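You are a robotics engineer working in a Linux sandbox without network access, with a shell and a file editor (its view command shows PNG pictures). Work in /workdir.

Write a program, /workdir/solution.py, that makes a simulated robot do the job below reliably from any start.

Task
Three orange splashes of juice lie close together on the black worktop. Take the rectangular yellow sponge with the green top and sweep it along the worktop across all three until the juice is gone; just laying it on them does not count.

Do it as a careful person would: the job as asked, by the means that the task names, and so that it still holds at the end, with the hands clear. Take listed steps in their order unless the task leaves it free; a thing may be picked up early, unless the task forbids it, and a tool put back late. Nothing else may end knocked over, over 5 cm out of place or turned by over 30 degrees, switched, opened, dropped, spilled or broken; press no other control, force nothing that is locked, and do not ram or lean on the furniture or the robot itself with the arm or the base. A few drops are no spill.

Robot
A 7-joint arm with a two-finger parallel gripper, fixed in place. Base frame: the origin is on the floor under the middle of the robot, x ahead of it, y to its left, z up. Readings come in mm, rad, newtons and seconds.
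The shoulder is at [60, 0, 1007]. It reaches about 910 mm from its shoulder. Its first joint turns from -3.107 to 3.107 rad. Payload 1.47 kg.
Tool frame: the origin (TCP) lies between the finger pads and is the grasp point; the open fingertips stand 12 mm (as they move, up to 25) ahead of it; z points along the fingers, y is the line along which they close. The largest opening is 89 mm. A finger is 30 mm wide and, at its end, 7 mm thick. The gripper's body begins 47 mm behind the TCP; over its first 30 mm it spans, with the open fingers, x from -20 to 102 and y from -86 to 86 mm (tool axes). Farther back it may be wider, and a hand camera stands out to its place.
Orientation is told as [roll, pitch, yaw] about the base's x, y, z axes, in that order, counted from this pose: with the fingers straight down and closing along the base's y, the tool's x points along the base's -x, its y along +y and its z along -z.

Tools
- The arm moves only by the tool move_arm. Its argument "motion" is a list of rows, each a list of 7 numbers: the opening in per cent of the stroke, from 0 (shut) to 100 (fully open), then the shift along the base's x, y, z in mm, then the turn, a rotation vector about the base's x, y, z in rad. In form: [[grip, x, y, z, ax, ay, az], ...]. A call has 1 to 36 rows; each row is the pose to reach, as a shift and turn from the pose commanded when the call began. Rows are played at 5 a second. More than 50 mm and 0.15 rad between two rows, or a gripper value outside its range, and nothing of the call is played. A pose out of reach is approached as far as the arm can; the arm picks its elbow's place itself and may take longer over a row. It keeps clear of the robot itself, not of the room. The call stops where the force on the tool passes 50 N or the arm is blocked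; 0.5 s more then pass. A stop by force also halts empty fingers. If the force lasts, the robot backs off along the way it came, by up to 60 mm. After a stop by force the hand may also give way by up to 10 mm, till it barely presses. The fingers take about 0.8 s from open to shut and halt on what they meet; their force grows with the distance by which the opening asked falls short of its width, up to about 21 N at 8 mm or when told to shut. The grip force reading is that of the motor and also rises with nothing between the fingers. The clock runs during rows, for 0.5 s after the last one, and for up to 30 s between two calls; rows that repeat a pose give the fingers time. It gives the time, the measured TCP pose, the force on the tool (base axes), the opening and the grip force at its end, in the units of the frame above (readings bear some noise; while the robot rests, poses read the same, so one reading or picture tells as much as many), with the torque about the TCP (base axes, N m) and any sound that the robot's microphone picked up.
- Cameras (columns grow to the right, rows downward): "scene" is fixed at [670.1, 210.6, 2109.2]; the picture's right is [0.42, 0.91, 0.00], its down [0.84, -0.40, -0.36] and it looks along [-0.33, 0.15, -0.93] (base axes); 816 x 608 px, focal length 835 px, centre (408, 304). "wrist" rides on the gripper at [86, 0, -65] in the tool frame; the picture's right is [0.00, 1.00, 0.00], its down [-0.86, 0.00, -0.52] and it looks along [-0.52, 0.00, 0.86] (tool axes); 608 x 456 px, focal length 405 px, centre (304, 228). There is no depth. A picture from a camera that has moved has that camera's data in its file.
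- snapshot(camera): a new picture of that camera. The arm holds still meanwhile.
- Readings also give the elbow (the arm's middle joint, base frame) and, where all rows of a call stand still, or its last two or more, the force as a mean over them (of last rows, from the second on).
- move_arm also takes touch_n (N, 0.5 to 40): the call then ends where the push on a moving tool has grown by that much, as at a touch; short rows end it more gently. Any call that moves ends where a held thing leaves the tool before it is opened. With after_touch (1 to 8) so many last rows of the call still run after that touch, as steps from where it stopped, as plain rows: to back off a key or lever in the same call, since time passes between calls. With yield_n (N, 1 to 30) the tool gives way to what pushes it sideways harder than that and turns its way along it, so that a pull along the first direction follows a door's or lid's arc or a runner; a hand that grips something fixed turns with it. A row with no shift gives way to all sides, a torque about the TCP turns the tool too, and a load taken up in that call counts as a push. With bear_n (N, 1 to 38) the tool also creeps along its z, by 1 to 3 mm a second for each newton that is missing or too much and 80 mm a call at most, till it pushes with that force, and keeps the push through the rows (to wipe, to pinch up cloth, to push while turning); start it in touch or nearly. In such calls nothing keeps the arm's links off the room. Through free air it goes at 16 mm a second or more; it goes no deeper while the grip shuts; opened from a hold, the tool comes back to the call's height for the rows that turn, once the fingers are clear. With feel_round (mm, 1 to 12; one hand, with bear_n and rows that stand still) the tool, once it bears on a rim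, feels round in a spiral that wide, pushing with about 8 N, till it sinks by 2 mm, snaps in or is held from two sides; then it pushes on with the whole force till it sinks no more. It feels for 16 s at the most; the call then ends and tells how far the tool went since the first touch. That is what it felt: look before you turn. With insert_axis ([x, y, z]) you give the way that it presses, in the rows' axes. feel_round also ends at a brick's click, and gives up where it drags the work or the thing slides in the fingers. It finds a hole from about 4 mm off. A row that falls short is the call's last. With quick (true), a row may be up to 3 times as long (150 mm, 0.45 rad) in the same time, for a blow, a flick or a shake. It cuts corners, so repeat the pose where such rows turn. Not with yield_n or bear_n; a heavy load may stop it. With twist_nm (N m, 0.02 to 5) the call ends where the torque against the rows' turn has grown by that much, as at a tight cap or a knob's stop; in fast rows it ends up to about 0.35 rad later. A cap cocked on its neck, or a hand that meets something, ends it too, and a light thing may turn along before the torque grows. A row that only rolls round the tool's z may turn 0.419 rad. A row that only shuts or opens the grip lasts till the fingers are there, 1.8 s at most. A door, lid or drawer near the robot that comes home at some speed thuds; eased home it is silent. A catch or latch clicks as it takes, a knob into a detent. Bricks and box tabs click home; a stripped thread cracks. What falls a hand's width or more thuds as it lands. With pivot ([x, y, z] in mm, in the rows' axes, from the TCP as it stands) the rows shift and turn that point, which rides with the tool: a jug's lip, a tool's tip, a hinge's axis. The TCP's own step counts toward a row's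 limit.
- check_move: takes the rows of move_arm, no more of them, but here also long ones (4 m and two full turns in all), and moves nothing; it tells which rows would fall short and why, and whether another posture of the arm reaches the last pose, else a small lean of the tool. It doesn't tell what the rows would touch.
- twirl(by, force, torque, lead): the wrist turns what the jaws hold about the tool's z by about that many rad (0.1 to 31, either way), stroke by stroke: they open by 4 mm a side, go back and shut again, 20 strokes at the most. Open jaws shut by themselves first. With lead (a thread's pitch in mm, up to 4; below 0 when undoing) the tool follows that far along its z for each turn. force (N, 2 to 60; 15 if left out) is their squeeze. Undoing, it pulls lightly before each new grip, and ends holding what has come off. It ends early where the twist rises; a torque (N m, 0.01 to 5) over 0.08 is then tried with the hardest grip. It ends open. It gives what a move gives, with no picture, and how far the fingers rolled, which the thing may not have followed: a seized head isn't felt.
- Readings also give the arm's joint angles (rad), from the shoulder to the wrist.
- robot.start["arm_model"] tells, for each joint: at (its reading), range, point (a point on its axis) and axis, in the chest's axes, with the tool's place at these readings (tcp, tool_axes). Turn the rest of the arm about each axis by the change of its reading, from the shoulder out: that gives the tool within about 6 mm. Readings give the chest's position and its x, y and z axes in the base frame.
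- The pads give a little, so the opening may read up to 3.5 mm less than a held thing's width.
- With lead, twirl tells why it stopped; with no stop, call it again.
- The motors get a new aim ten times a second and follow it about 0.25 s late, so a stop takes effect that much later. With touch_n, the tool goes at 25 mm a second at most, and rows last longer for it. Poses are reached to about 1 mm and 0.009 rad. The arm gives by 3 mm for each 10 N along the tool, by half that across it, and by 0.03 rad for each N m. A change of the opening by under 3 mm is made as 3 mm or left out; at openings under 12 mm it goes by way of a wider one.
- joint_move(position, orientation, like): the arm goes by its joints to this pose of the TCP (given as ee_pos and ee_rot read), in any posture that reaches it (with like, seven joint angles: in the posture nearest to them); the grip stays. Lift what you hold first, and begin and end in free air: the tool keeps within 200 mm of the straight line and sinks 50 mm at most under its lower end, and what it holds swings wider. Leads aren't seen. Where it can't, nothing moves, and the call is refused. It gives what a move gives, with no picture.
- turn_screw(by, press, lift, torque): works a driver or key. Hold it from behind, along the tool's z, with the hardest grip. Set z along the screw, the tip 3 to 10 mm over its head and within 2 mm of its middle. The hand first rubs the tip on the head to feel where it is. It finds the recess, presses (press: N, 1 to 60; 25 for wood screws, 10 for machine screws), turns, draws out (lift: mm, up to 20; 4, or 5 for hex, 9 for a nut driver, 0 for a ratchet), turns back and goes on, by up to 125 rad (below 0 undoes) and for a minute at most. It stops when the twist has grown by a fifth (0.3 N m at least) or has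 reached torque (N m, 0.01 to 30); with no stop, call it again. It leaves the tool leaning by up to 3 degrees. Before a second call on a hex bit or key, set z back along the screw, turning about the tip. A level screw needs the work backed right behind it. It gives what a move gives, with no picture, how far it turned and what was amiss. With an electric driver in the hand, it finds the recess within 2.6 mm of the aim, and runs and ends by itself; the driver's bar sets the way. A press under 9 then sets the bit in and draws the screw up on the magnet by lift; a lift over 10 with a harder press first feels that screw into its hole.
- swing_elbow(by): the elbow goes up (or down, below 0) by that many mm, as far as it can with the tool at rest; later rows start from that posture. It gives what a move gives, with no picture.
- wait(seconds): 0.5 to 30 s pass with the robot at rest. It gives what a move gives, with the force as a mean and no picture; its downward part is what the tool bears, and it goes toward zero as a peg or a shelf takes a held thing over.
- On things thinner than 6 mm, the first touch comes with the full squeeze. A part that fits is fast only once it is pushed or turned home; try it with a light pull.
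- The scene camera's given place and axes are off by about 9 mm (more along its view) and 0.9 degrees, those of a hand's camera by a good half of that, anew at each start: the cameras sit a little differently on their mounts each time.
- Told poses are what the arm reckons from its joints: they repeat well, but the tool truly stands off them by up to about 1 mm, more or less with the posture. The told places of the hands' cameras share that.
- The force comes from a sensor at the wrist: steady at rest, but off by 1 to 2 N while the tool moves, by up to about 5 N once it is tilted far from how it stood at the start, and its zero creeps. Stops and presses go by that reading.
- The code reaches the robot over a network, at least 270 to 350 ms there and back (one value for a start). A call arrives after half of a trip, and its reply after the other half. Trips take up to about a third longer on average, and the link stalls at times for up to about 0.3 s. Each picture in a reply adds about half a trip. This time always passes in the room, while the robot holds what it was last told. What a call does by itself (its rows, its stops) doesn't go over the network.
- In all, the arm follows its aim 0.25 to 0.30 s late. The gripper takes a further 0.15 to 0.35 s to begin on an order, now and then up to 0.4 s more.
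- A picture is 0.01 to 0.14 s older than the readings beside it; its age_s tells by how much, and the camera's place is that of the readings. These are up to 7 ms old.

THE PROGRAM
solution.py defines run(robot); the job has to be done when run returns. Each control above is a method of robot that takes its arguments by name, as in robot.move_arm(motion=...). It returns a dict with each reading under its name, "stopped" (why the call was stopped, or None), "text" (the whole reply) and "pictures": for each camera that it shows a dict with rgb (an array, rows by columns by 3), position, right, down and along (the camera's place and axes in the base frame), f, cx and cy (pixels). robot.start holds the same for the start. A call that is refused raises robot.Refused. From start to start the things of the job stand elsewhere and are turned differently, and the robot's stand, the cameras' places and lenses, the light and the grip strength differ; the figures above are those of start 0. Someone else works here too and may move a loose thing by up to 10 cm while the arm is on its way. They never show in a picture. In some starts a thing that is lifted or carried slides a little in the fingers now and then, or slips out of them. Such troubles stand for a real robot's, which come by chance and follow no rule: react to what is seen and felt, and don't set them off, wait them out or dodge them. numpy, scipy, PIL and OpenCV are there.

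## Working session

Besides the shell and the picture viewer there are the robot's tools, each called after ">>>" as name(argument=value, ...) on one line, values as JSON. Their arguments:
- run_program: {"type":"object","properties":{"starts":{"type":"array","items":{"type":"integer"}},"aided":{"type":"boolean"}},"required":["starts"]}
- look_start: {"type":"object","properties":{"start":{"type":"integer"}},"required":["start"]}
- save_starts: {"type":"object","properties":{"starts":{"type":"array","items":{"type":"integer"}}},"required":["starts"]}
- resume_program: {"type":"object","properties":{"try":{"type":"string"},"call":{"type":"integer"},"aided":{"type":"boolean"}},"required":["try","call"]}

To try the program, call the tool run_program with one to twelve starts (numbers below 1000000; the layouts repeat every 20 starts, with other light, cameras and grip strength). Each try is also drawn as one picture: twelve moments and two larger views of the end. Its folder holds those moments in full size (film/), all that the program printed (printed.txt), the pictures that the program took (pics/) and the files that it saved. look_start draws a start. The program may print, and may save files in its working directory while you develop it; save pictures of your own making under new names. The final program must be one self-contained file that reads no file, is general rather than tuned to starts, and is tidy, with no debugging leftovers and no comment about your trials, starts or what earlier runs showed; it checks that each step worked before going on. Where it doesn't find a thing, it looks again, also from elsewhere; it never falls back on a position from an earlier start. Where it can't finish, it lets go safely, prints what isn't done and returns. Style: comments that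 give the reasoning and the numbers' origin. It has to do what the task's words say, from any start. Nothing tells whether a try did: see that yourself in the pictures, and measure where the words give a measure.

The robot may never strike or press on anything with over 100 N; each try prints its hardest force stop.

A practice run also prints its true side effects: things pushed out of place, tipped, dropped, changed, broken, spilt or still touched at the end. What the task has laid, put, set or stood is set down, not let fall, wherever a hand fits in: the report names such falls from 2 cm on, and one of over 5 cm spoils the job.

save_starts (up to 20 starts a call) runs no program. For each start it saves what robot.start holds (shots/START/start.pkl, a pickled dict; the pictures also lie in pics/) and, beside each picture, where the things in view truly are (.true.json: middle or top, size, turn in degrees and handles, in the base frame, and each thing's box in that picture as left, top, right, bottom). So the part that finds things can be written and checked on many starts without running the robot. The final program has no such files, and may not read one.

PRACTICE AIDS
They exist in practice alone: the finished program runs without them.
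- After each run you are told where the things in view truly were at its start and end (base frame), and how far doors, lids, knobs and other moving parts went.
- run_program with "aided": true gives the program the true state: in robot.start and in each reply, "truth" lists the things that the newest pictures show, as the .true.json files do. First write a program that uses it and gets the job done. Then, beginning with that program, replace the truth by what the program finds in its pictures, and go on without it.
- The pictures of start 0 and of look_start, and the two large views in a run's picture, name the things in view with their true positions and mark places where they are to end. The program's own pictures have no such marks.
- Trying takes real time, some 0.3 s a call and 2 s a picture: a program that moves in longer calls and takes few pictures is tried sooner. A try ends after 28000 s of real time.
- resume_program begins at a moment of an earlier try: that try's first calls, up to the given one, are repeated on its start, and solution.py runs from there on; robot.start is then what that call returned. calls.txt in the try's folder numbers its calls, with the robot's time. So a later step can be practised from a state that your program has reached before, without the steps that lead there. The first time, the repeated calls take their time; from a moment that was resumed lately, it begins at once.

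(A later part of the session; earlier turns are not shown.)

View /workdir/work/scene_0.png

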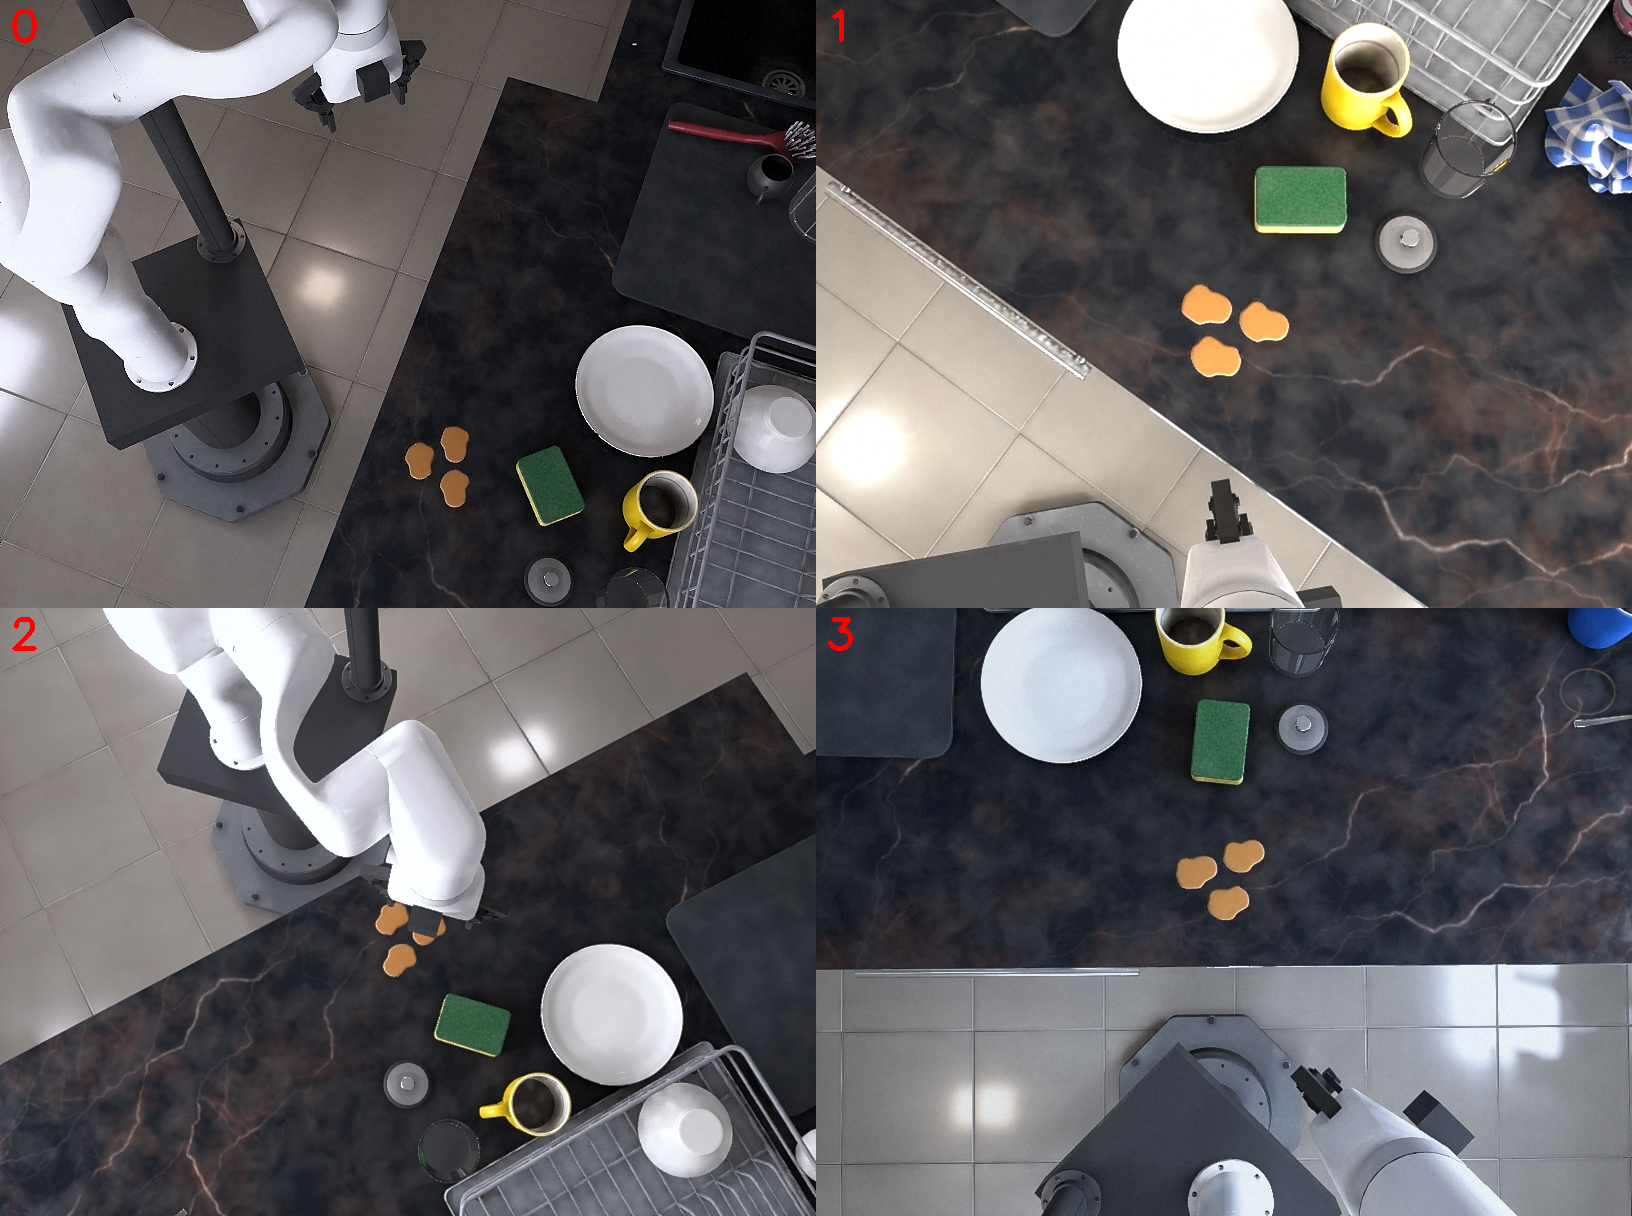

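View /workdir/work/scene_4.png

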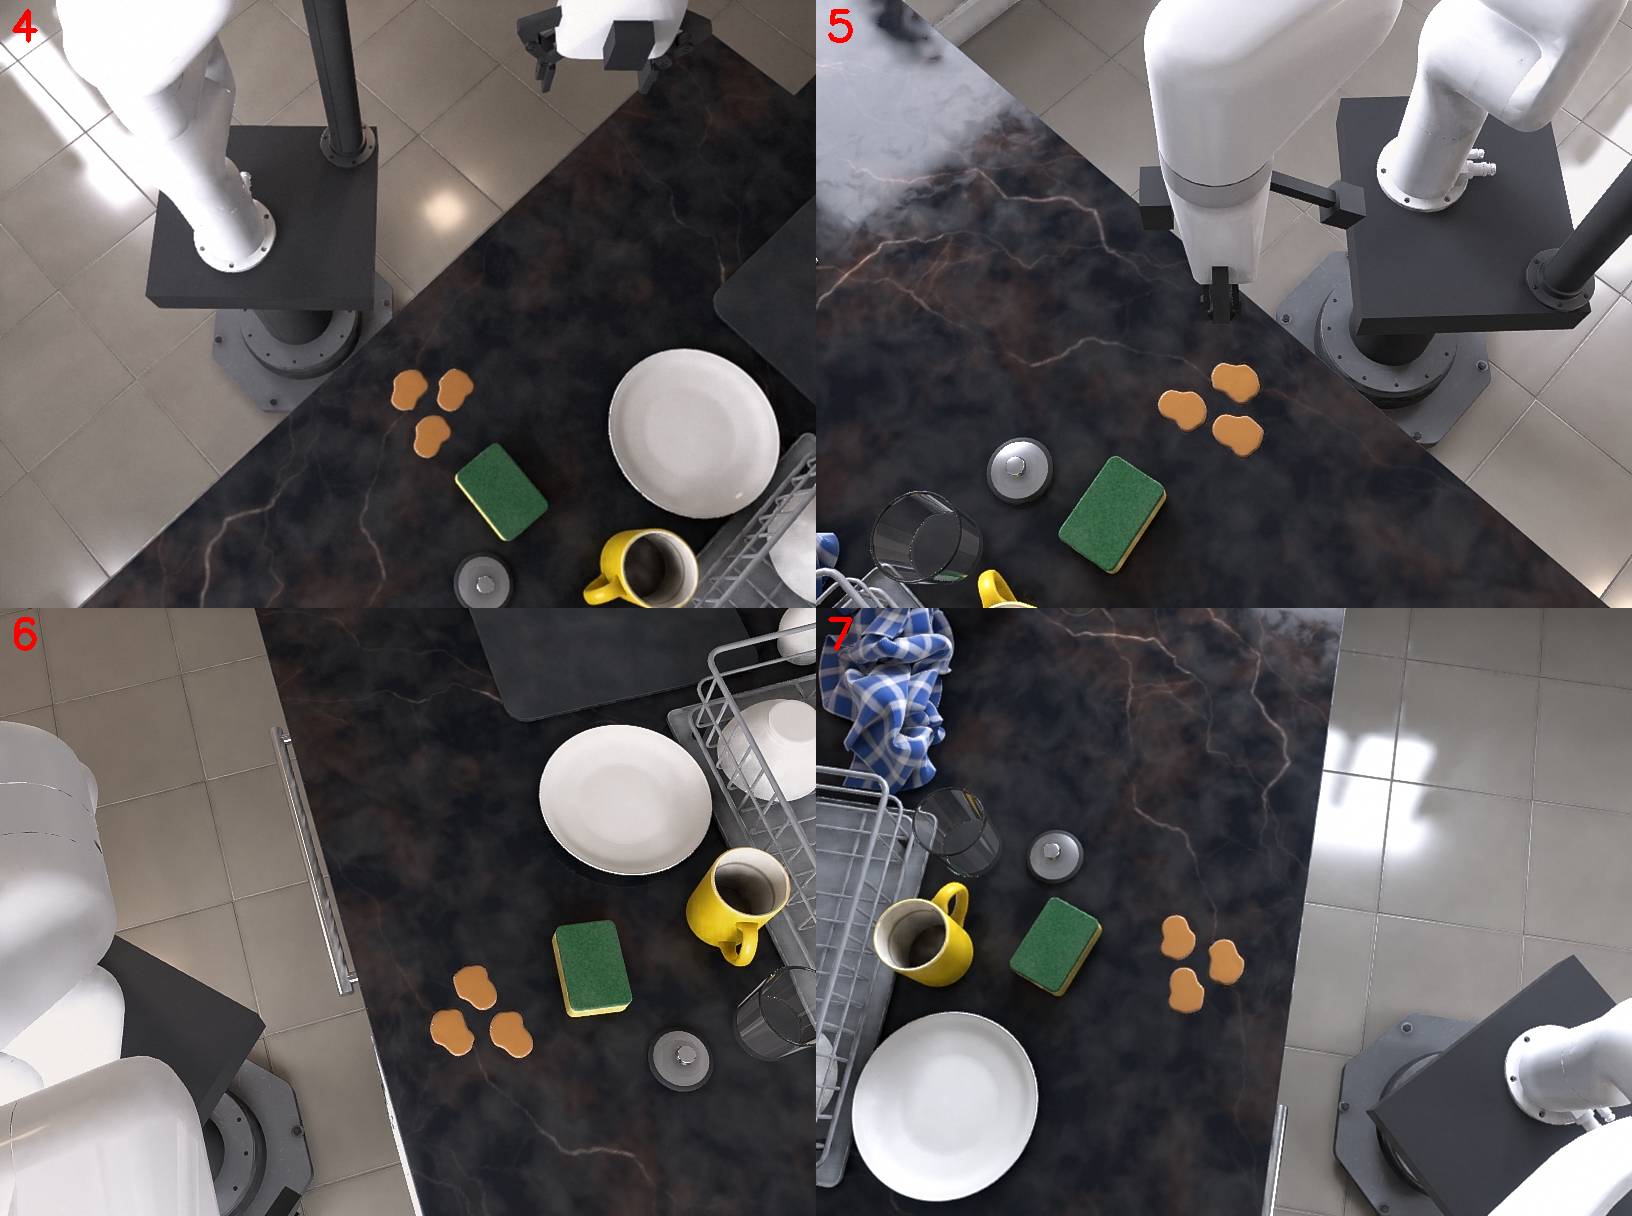

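View /workdir/work/scene_8.png

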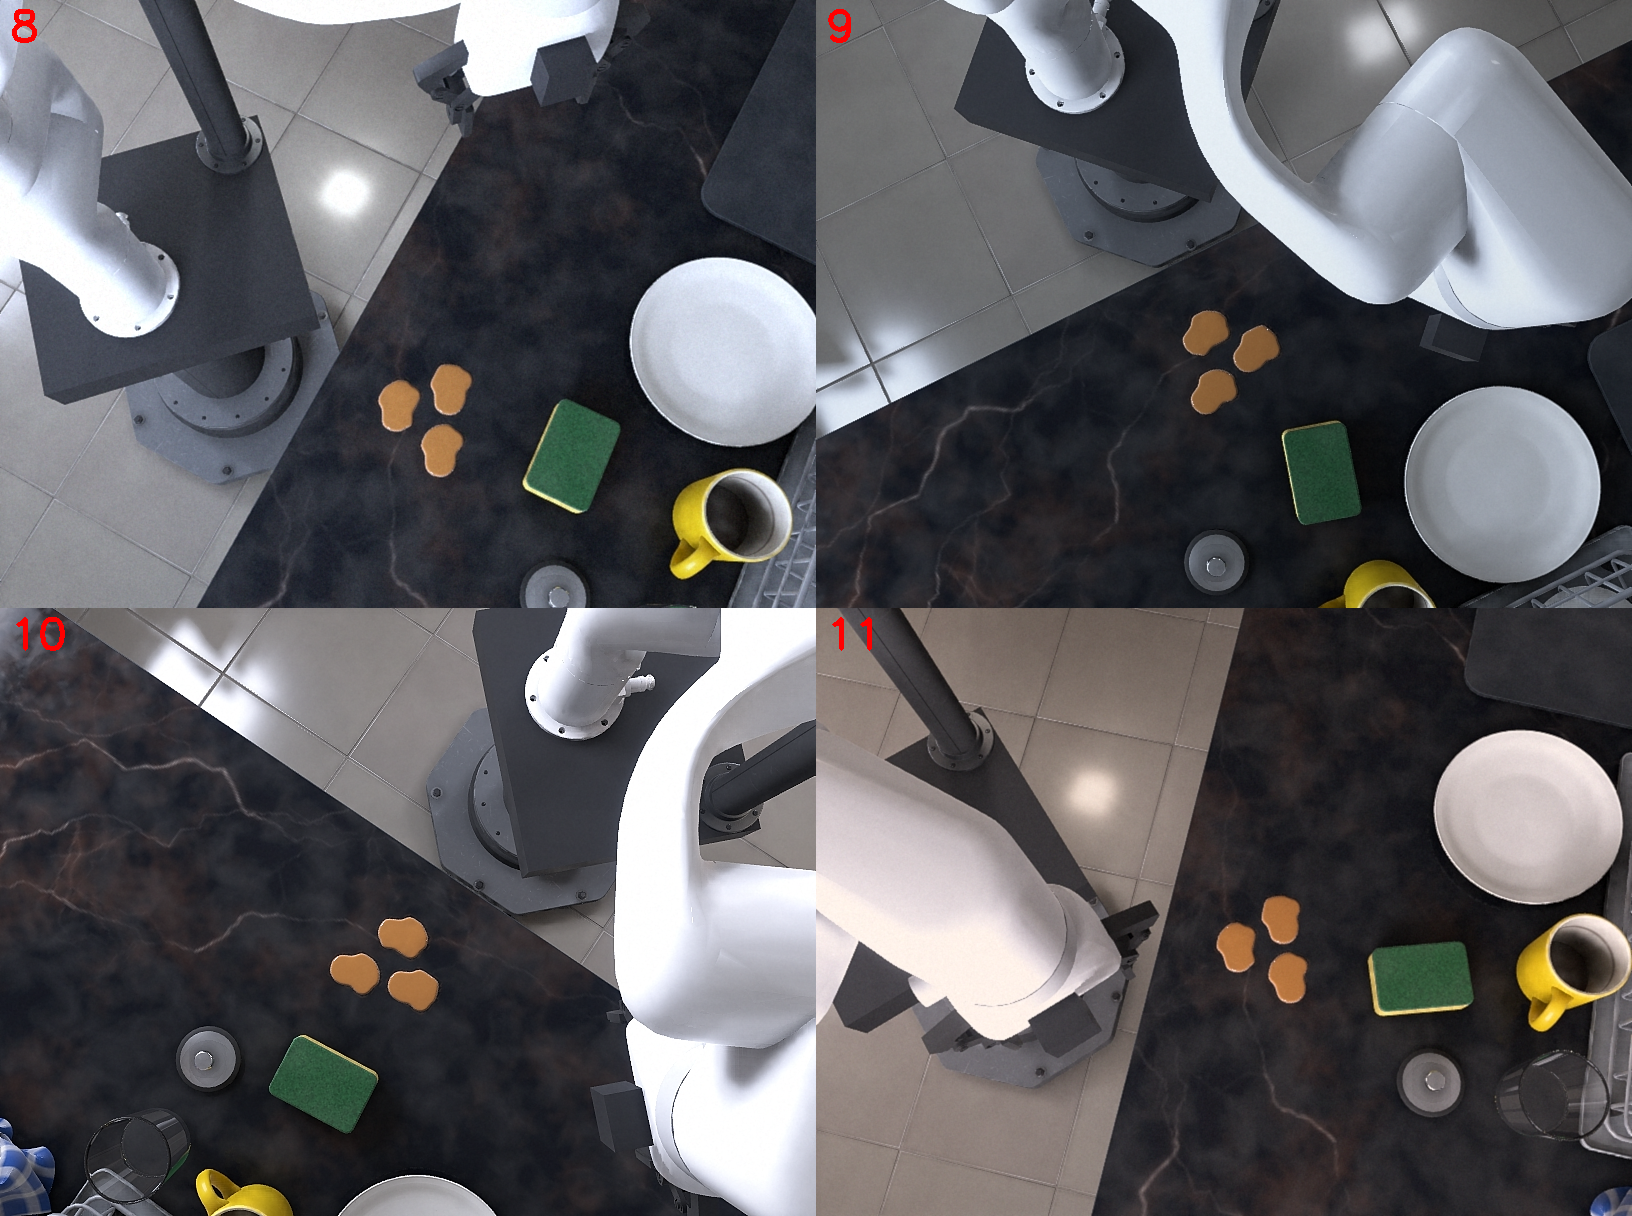

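View /workdir/work/scene_12.png

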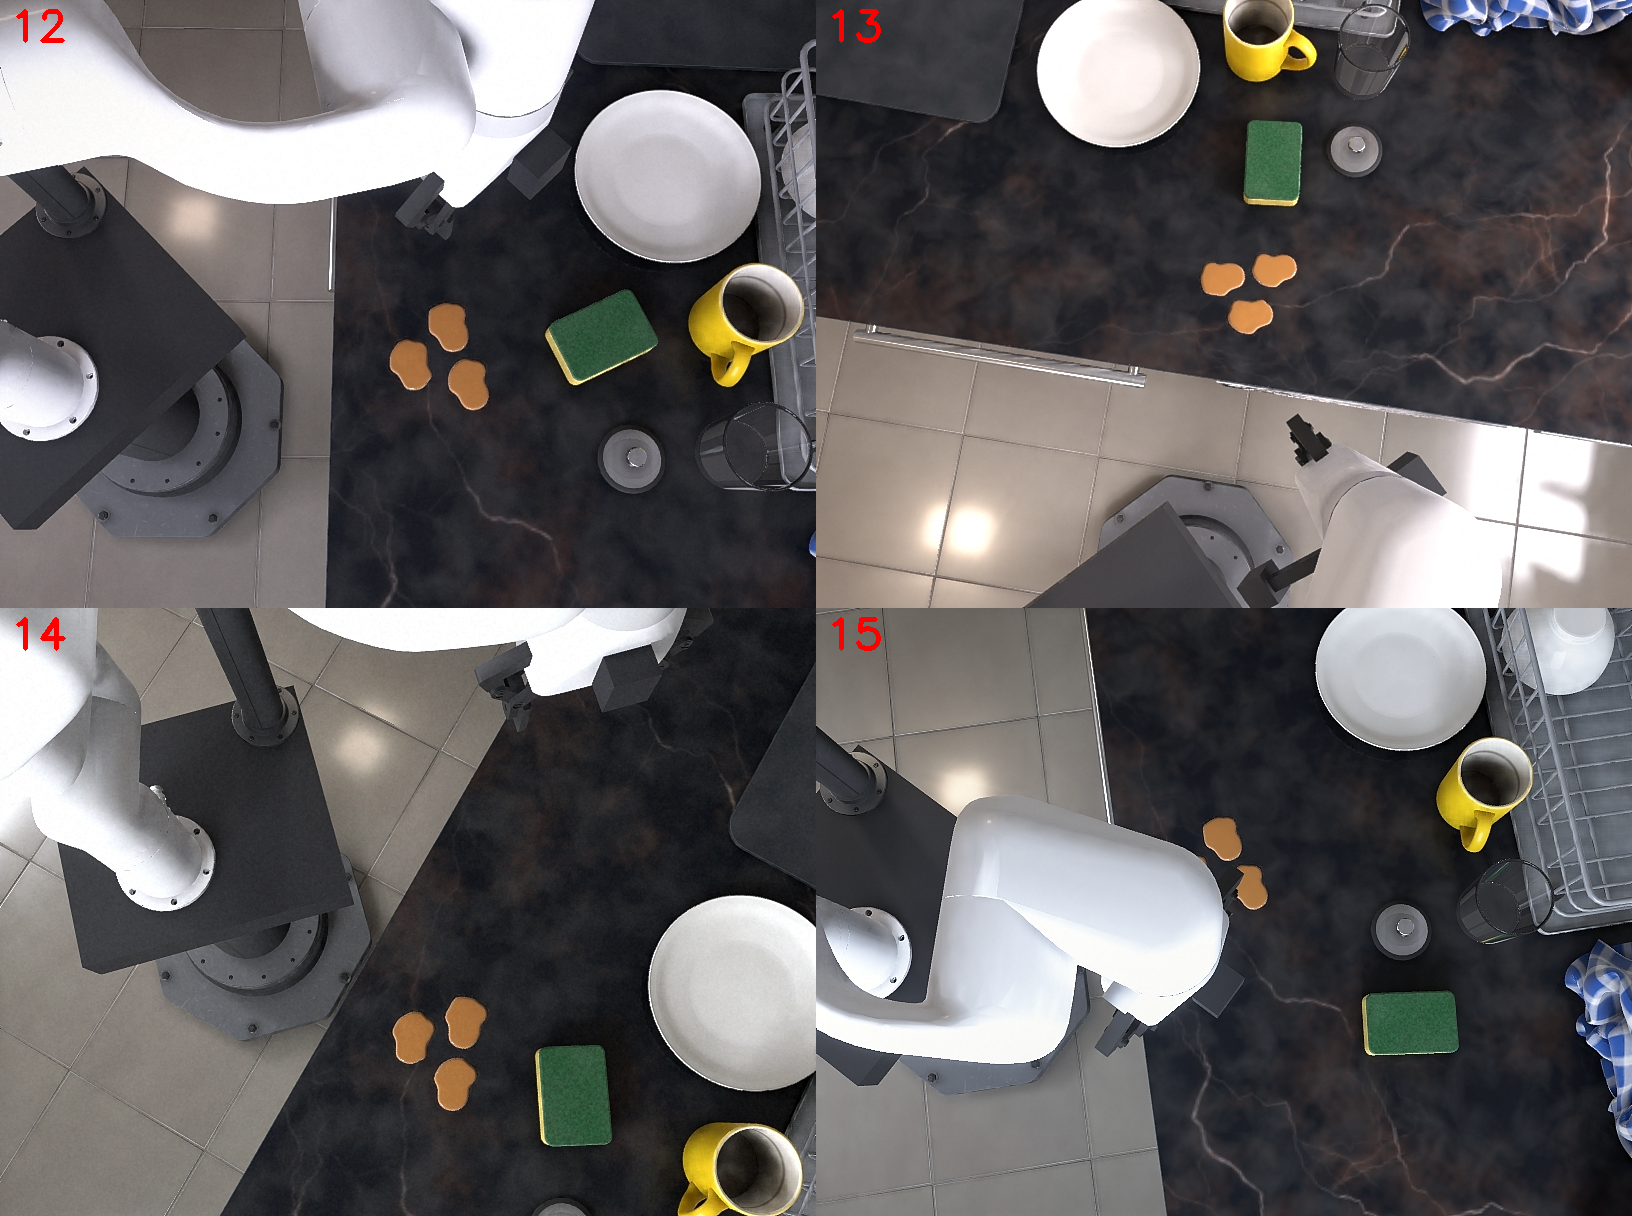

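View /workdir/work/scene_16.png

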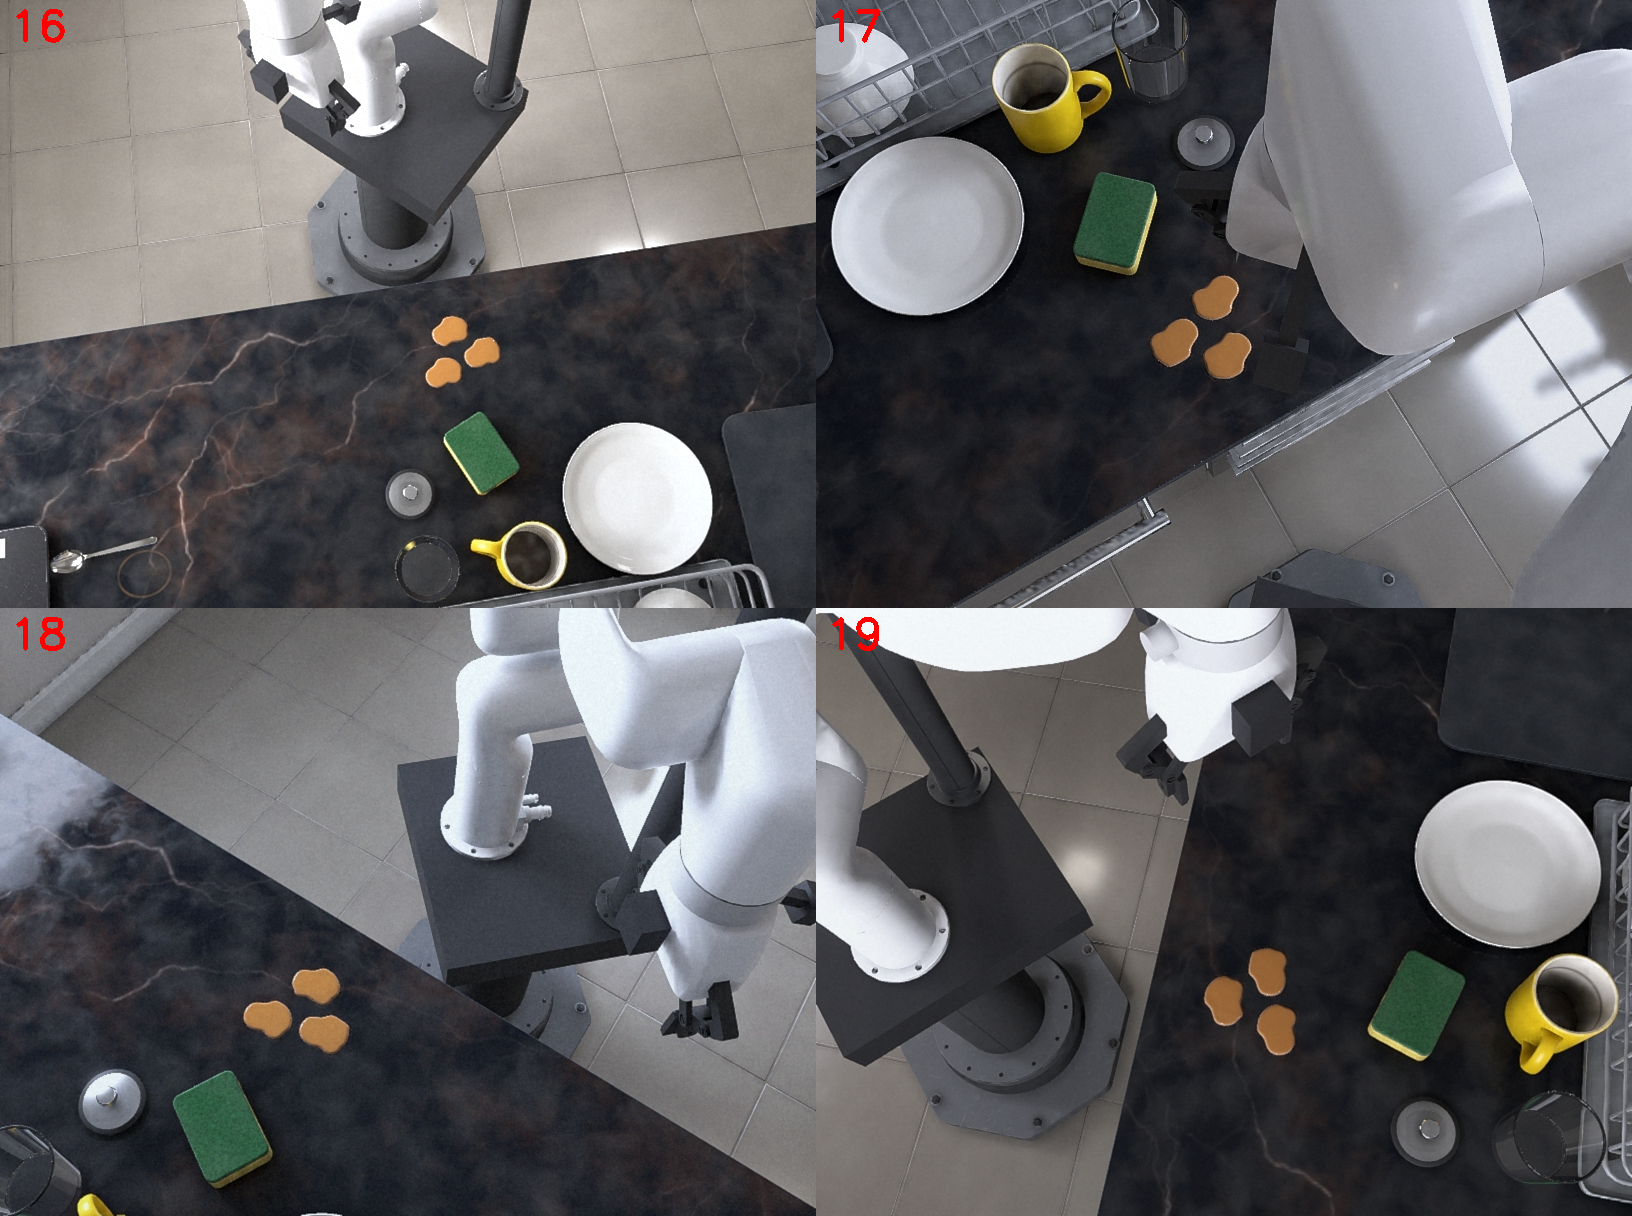

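```bash
cd /workdir && cat > work/sheet2.py <<'E'
import pickle, numpy as np, cv2, json
ims=[]
for s in range(20):
    d=pickle.load(open(f'shots/{s}/start.pkl','rb'))
    im=d['pictures']['wrist']['rgb'][:,:,::-1].copy()
    cv2.putText(im,str(s),(10,40),0,1.4,(0,0,255),3)
    ims.append(cv2.resize(im,None,fx=0.6,fy=0.6,interpolation=cv2.INTER_AREA))
    print(s,d['joint angles'],d['pictures']['wrist']['f'],d['pictures']['scene']['f'],d['chest position'],np.round(d['pictures']['wrist']['position']-d['ee_pos'],1),d['pictures']['wrist']['along'])
cv2.imwrite('work/wrist_all.png',np.vstack([np.hstack(ims[k:k+4]) for k in range(0,20,4)]))
E
python3 work/sheet2.py
```

```text
0 [1.58, -0.105, 0.007, 1.454, 0.0, 1.792, -1.553] 404.9 835.2 [0.0, 0.1, 1007.0] [-86.3   0.6  63.6] [ 0.518   0.001  -0.8554]
1 [1.028, -0.408, -0.335, 1.813, -0.133, 1.712, -2.442] 404.9 819.4 [-0.0, -0.1, 1006.9] [-86.7  -0.3  63.7] [ 0.519   0.0012 -0.8548]
2 [0.948, 0.096, 0.003, 1.452, 0.0, 1.593, -2.19] 404.9 835.2 [0.1, -0.1, 1007.1] [-85.9  -0.3  64. ] [ 5.173e-01 -7.000e-04 -8.558e-01]
3 [1.107, -0.66, -0.372, 1.838, -0.237, 1.918, -2.417] 404.9 700.1 [0.1, -0.0, 1007.0] [-86.7  -0.3  63.9] [ 0.5184  0.0019 -0.8551]
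4 [1.489, -0.003, 0.063, 1.445, 0.0, 1.698, -1.59] 404.9 716.5 [0.1, -0.0, 1007.0] [-86.7  -0.1  63.8] [ 5.179e-01 -7.000e-04 -8.555e-01]
5 [0.798, -0.18, 0.023, 1.782, 0.003, 1.541, -2.321] 404.9 835.2 [-0.0, 0.1, 1006.9] [-86.9   0.5  63.7] [ 0.5176 -0.0015 -0.8556]
6 [-1.403, -0.784, 0.737, 1.869, 0.52, 1.866, 2.475] 404.9 835.2 [-0.0, -0.2, 1007.1] [-85.7   0.   63.6] [ 5.180e-01 -7.000e-04 -8.554e-01]
7 [1.588, -0.213, 0.003, 1.621, 0.0, 1.731, -1.552] 404.9 835.2 [-0.1, 0.2, 1007.0] [-86.8  -0.9  63.6] [ 0.518   0.0044 -0.8554]
8 [1.269, -0.049, 0.03, 1.484, 0.002, 1.707, -1.843] 404.9 835.2 [0.1, 0.0, 1007.2] [-86.9   0.3  63.7] [ 0.5171 -0.0013 -0.8559]
9 [1.176, 0.044, 0.007, 1.527, -0.002, 1.573, -1.958] 404.9 835.2 [-0.1, -0.1, 1006.9] [-86.    0.2  63.8] [ 0.5173 -0.0023 -0.8558]
10 [1.269, -0.037, 0.017, 1.44, 0.0, 1.738, -1.857] 404.9 835.2 [0.0, -0.1, 1007.0] [-86.7   0.   63.7] [ 0.5186  0.001  -0.855 ]
11 [1.278, -0.482, -0.579, 1.862, -0.26, 1.686, -2.419] 404.9 835.2 [0.2, -0.1, 1007.1] [-87.    0.1  63.5] [ 5.185e-01  7.000e-04 -8.550e-01]
12 [0.986, 0.101, 0.021, 1.457, -0.002, 1.583, -2.135] 404.9 835.2 [-0.1, 0.1, 1006.9] [-85.9  -0.1  63.6] [ 0.5165  0.0013 -0.8563]
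13 [1.175, -0.545, -0.492, 2.039, -0.248, 1.593, -2.402] 404.9 724.2 [0.0, -0.1, 1006.9] [-86.8   0.2  63.8] [ 5.174e-01 -3.000e-04 -8.558e-01]
14 [1.316, -0.059, 0.023, 1.539, 0.002, 1.662, -1.803] 404.9 835.2 [-0.1, 0.1, 1007.1] [-86.3  -0.1  63.5] [ 5.178e-01  6.000e-04 -8.555e-01]
15 [0.878, -0.162, -0.349, 1.745, -0.056, 1.55, -2.608] 404.9 835.2 [-0.1, -0.1, 1007.2] [-86.9  -0.5  63.5] [ 5.161e-01 -7.000e-04 -8.566e-01]
16 [1.056, -0.717, -0.354, 2.012, -0.232, 1.806, -2.412] 404.9 835.2 [-0.0, -0.2, 1007.1] [-85.8  -0.1  64.3] [ 0.5148  0.0036 -0.8573]
17 [0.67, -0.093, 0.014, 1.421, 0.002, 1.813, -2.456] 404.9 835.2 [-0.2, 0.2, 1007.0] [-86.7   0.1  64. ] [ 0.5167 -0.0015 -0.8562]
18 [1.6, -0.201, 0.005, 1.82, 0.002, 1.522, -1.538] 404.9 835.2 [0.1, -0.2, 1007.2] [-86.4  -0.3  64.1] [ 0.5155  0.0019 -0.8569]
19 [0.949, -0.096, 0.012, 1.506, 0.0, 1.731, -2.18] 404.9 835.2 [-0.0, -0.1, 1006.8] [-86.9  -0.3  63.6] [ 5.175e-01  4.000e-04 -8.557e-01]
```

View /workdir/work/wrist_all.png

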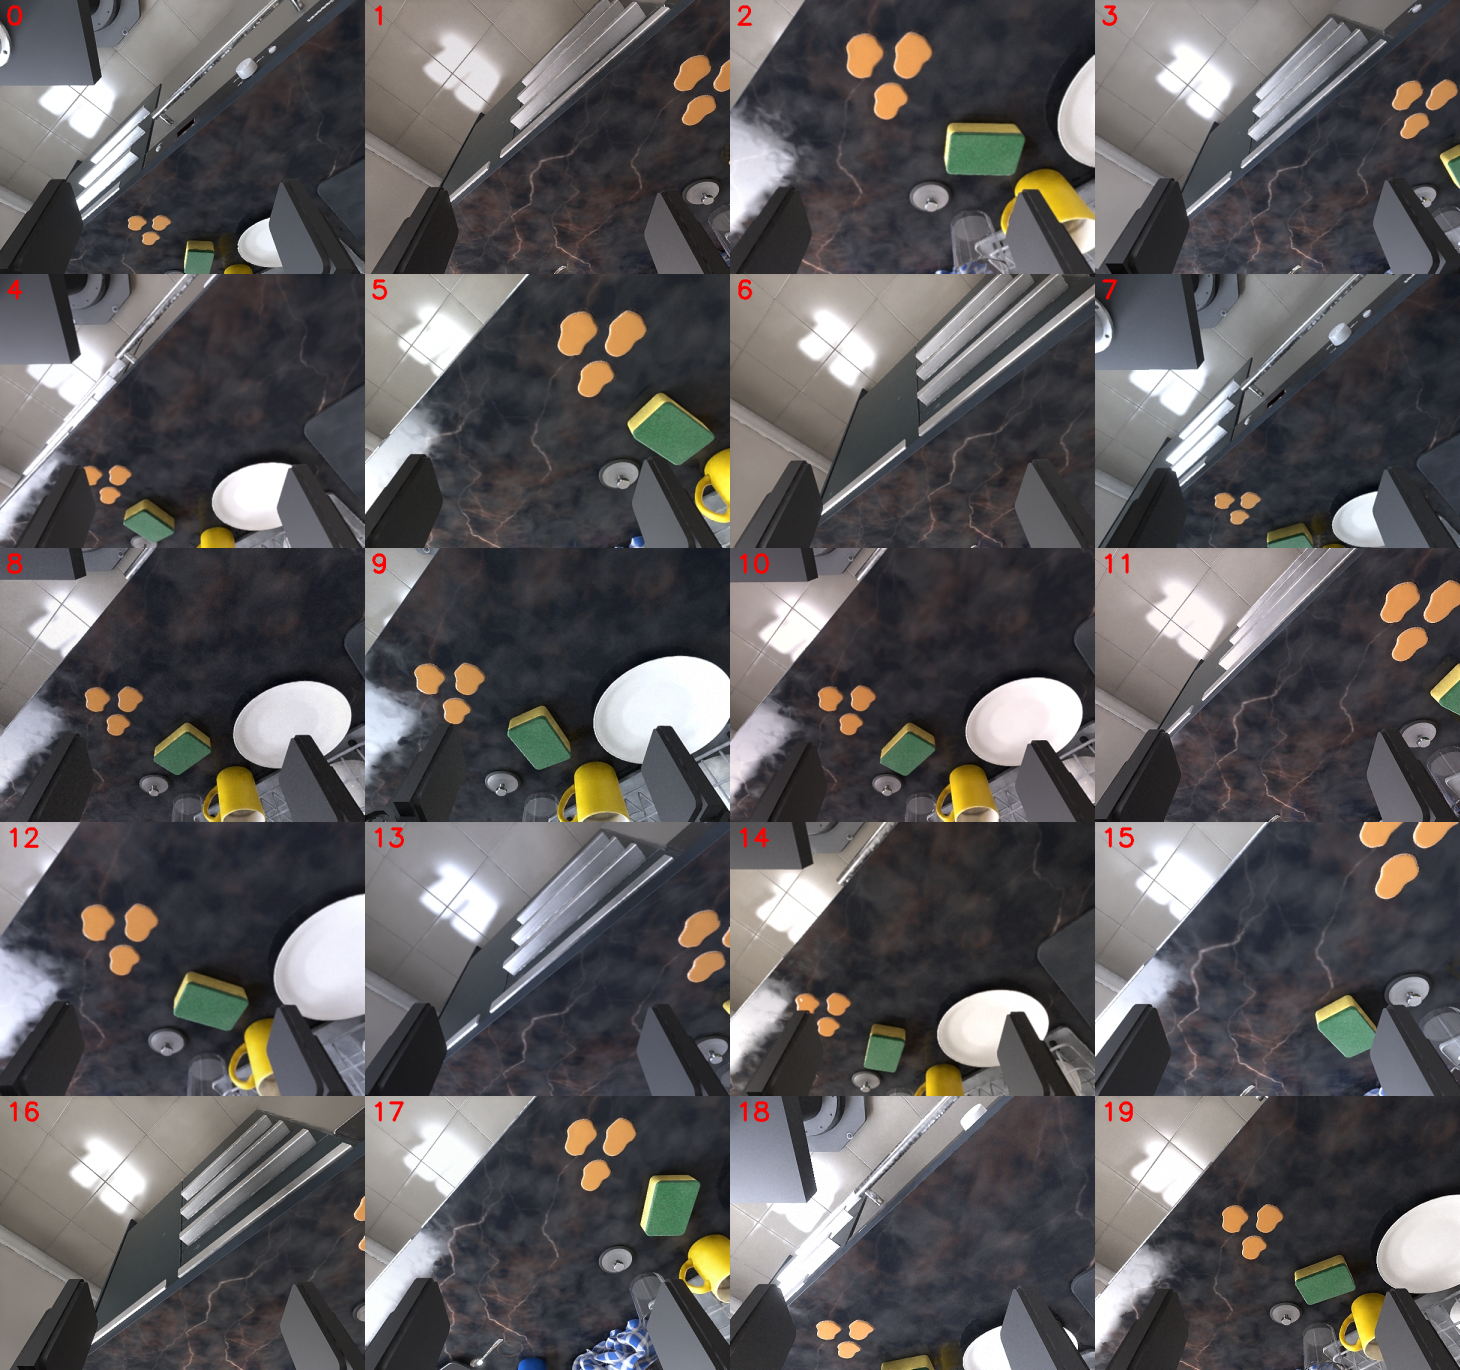

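```bash
cd /workdir && cat > work/col.py <<'E'
import pickle, numpy as np, cv2, json
for cam in ['scene','wrist']:
  for s in range(20):
    d=pickle.load(open(f'shots/{s}/start.pkl','rb'))
    rgb=d['pictures'][cam]['rgb']
    hsv=cv2.cvtColor(cv2.GaussianBlur(rgb,(0,0),1).astype(np.float32)/255,cv2.COLOR_RGB2HSV)
    out=[]
    for nm,(a,b,sm,vm) in dict(g=(90,175,.2,.12),o=(15,40,.4,.4),y=(40,70,.35,.3)).items():
        m=((hsv[...,0]>a)&(hsv[...,0]<b)&(hsv[...,1]>sm)&(hsv[...,2]>vm)).astype(np.uint8)
        m=cv2.erode(m,np.ones((5,5)))>0
        if m.sum()>30:
            p=np.percentile(hsv[m],[2,98],axis=0)
            out.append(f"{nm} H{p[0,0]:.0f}-{p[1,0]:.0f} S{p[0,1]:.2f}-{p[1,1]:.2f} V{p[0,2]:.2f}-{p[1,2]:.2f}")
    print(cam,s,' | '.join(out))
crops=[(4,(500,0,730,110)),(5,(300,130,570,340)),(18,(590,210,816,450)),(19,(280,0,530,210)),(16,(220,0,400,150)),(8,(400,0,660,150))]
ims=[]
for s,(a,b,c,e) in crops:
    rgb=pickle.load(open(f'shots/{s}/start.pkl','rb'))['pictures']['scene']['rgb'][b:e,a:c,::-1]
    im=(255*(rgb/255.)**0.6).astype(np.uint8)
    k=min(500/im.shape[1],400/im.shape[0]); im=cv2.resize(im,None,fx=k,fy=k,interpolation=cv2.INTER_CUBIC)
    o=np.zeros((400,500,3),np.uint8); o[:im.shape[0],:im.shape[1]]=im[:400,:500]; ims.append(o)
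cv2.imwrite('work/grip.png',np.vstack([np.hstack(ims[:3]),np.hstack(ims[3:])]))
E
python3 work/col.py
```

```text
scene 0 g H137-142 S0.38-0.49 V0.26-0.31 | o H27-28 S0.61-0.64 V0.55-0.60 | y H43-49 S0.62-0.94 V0.39-0.90
scene 1 g H125-131 S0.33-0.45 V0.49-0.58 | o H29-33 S0.59-0.63 V0.92-1.00 | y H43-60 S0.40-0.97 V0.66-1.00
scene 2 g H136-140 S0.36-0.48 V0.34-0.39 | o H28-29 S0.57-0.62 V0.69-0.76 | y H46-57 S0.48-0.89 V0.66-1.00
scene 3 g H145-151 S0.40-0.52 V0.37-0.44 | o H30-32 S0.53-0.56 V0.69-0.76 | y H44-61 S0.55-0.92 V0.45-0.90
scene 4 g H133-137 S0.36-0.47 V0.30-0.35 | o H27-28 S0.60-0.65 V0.64-0.71 | y H42-49 S0.58-0.99 V0.38-0.97
scene 5 g H136-140 S0.37-0.48 V0.36-0.43 | o H28-30 S0.58-0.62 V0.70-0.78 | y H43-57 S0.61-0.90 V0.52-1.00
scene 6 g H130-135 S0.35-0.46 V0.34-0.39 | o H28-30 S0.61-0.65 V0.68-0.75 | y H42-53 S0.52-0.98 V0.45-0.94
scene 7 g H138-142 S0.37-0.48 V0.35-0.42 | o H29-30 S0.58-0.61 V0.69-0.77 | y H43-55 S0.62-0.90 V0.39-1.00
scene 8 g H144-149 S0.40-0.51 V0.33-0.40 | o H29-31 S0.55-0.59 V0.66-0.74 | y H45-55 S0.57-0.98 V0.41-0.94
scene 9 g H142-147 S0.42-0.54 V0.24-0.28 | o H28-30 S0.58-0.61 V0.50-0.55 | y H48-52 S0.72-0.89 V0.35-0.72
scene 10 g H139-142 S0.38-0.49 V0.31-0.36 | o H28-29 S0.59-0.62 V0.64-0.71 | y H42-51 S0.61-0.95 V0.39-0.95
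scene 11 g H126-134 S0.33-0.45 V0.31-0.36 | o H26-28 S0.61-0.66 V0.65-0.74 | y H42-49 S0.49-0.94 V0.54-0.99
scene 12 g H136-141 S0.36-0.48 V0.30-0.35 | o H26-28 S0.60-0.63 V0.61-0.68 | y H42-50 S0.55-0.98 V0.40-0.98
scene 13 g H128-134 S0.33-0.45 V0.39-0.46 | o H27-29 S0.60-0.64 V0.78-0.89 | y H42-60 S0.49-0.93 V0.57-1.00
scene 14 g H132-138 S0.37-0.49 V0.31-0.37 | o H28-30 S0.61-0.65 V0.63-0.70 | y H42-52 S0.68-0.99 V0.39-0.99
scene 15 g H140-143 S0.40-0.51 V0.34-0.40 | o H29-30 S0.58-0.61 V0.62-0.68 | y H44-53 S0.65-0.95 V0.37-0.95
scene 16 g H132-137 S0.37-0.48 V0.41-0.48 | o H29-31 S0.57-0.63 V0.79-0.90 | y H46-60 S0.47-0.89 V0.72-0.99
scene 17 g H139-144 S0.39-0.50 V0.29-0.34 | o H28-30 S0.59-0.62 V0.58-0.64 | y H43-52 S0.62-0.94 V0.36-0.87
scene 18 g H143-148 S0.39-0.52 V0.35-0.41 | o H30-32 S0.55-0.60 V0.66-0.74 | y H45-61 S0.55-0.90 V0.48-0.91
scene 19 g H134-139 S0.37-0.49 V0.27-0.32 | o H28-29 S0.62-0.65 V0.56-0.62 | y H44-50 S0.48-0.98 V0.40-0.93
wrist 0 g H138-148 S0.26-0.43 V0.25-0.51 | o H29-31 S0.52-0.59 V0.75-0.82 | y H45-51 S0.52-0.97 V0.34-0.72
wrist 1 o H28-29 S0.61-0.65 V0.71-0.79
wrist 2 g H133-138 S0.31-0.41 V0.39-0.54 | o H28-30 S0.58-0.63 V0.80-0.96 | y H44-49 S0.51-0.92 V0.47-0.96
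wrist 3 g H139-144 S0.31-0.43 V0.33-0.50 | o H29-30 S0.56-0.60 V0.73-0.83 | y H46-51 S0.42-0.54 V0.49-0.96
wrist 4 g H139-145 S0.26-0.32 V0.38-0.55 | o H28-29 S0.55-0.61 V0.77-0.89 | y H43-50 S0.51-0.94 V0.35-0.96
wrist 5 g H135-139 S0.31-0.43 V0.45-0.53 | o H30-32 S0.58-0.62 V0.77-0.89 | y H44-60 S0.46-0.93 V0.58-1.00
wrist 6 
wrist 7 g H143-154 S0.28-0.46 V0.25-0.53 | o H30-32 S0.51-0.57 V0.74-0.82 | y H48-52 S0.49-0.93 V0.33-0.46
wrist 8 g H139-145 S0.30-0.40 V0.37-0.44 | o H28-30 S0.58-0.63 V0.69-0.77 | y H44-51 S0.50-0.94 V0.39-0.92
wrist 9 g H141-146 S0.33-0.43 V0.38-0.50 | o H30-32 S0.57-0.61 V0.75-0.87 | y H45-54 S0.51-0.93 V0.40-0.97
wrist 10 g H132-136 S0.27-0.37 V0.39-0.46 | o H26-28 S0.59-0.65 V0.74-0.84 | y H42-52 S0.52-0.94 V0.42-1.00
wrist 11 g H135-139 S0.30-0.41 V0.43-0.51 | o H27-29 S0.59-0.63 V0.80-0.90 | y H44-48 S0.45-0.52 V0.78-0.97
wrist 12 g H142-147 S0.31-0.41 V0.34-0.49 | o H28-30 S0.56-0.61 V0.75-0.87 | y H43-57 S0.50-0.93 V0.41-0.97
wrist 13 o H28-29 S0.54-0.58 V0.73-0.80 | y H50-53 S0.40-0.47 V0.59-0.96
wrist 14 g H124-130 S0.26-0.36 V0.34-0.53 | o H28-30 S0.58-0.65 V0.77-0.92 | y H42-49 S0.62-0.95 V0.37-0.98
wrist 15 g H143-149 S0.30-0.42 V0.51-0.64 | o H29-31 S0.56-0.60 V0.89-0.97 | y H45-51 S0.46-0.55 V0.55-0.97
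wrist 16 o H29-30 S0.60-0.62 V0.85-0.88
wrist 17 g H136-140 S0.35-0.45 V0.45-0.55 | o H30-32 S0.57-0.60 V0.82-0.92 | y H45-61 S0.44-0.93 V0.46-1.00
wrist 18 o H29-34 S0.49-0.56 V0.96-1.00 | y H44-49 S0.48-0.64 V0.33-0.67
wrist 19 g H131-136 S0.30-0.40 V0.36-0.49 | o H28-30 S0.60-0.65 V0.78-0.88 | y H43-58 S0.56-0.96 V0.38-1.00
```

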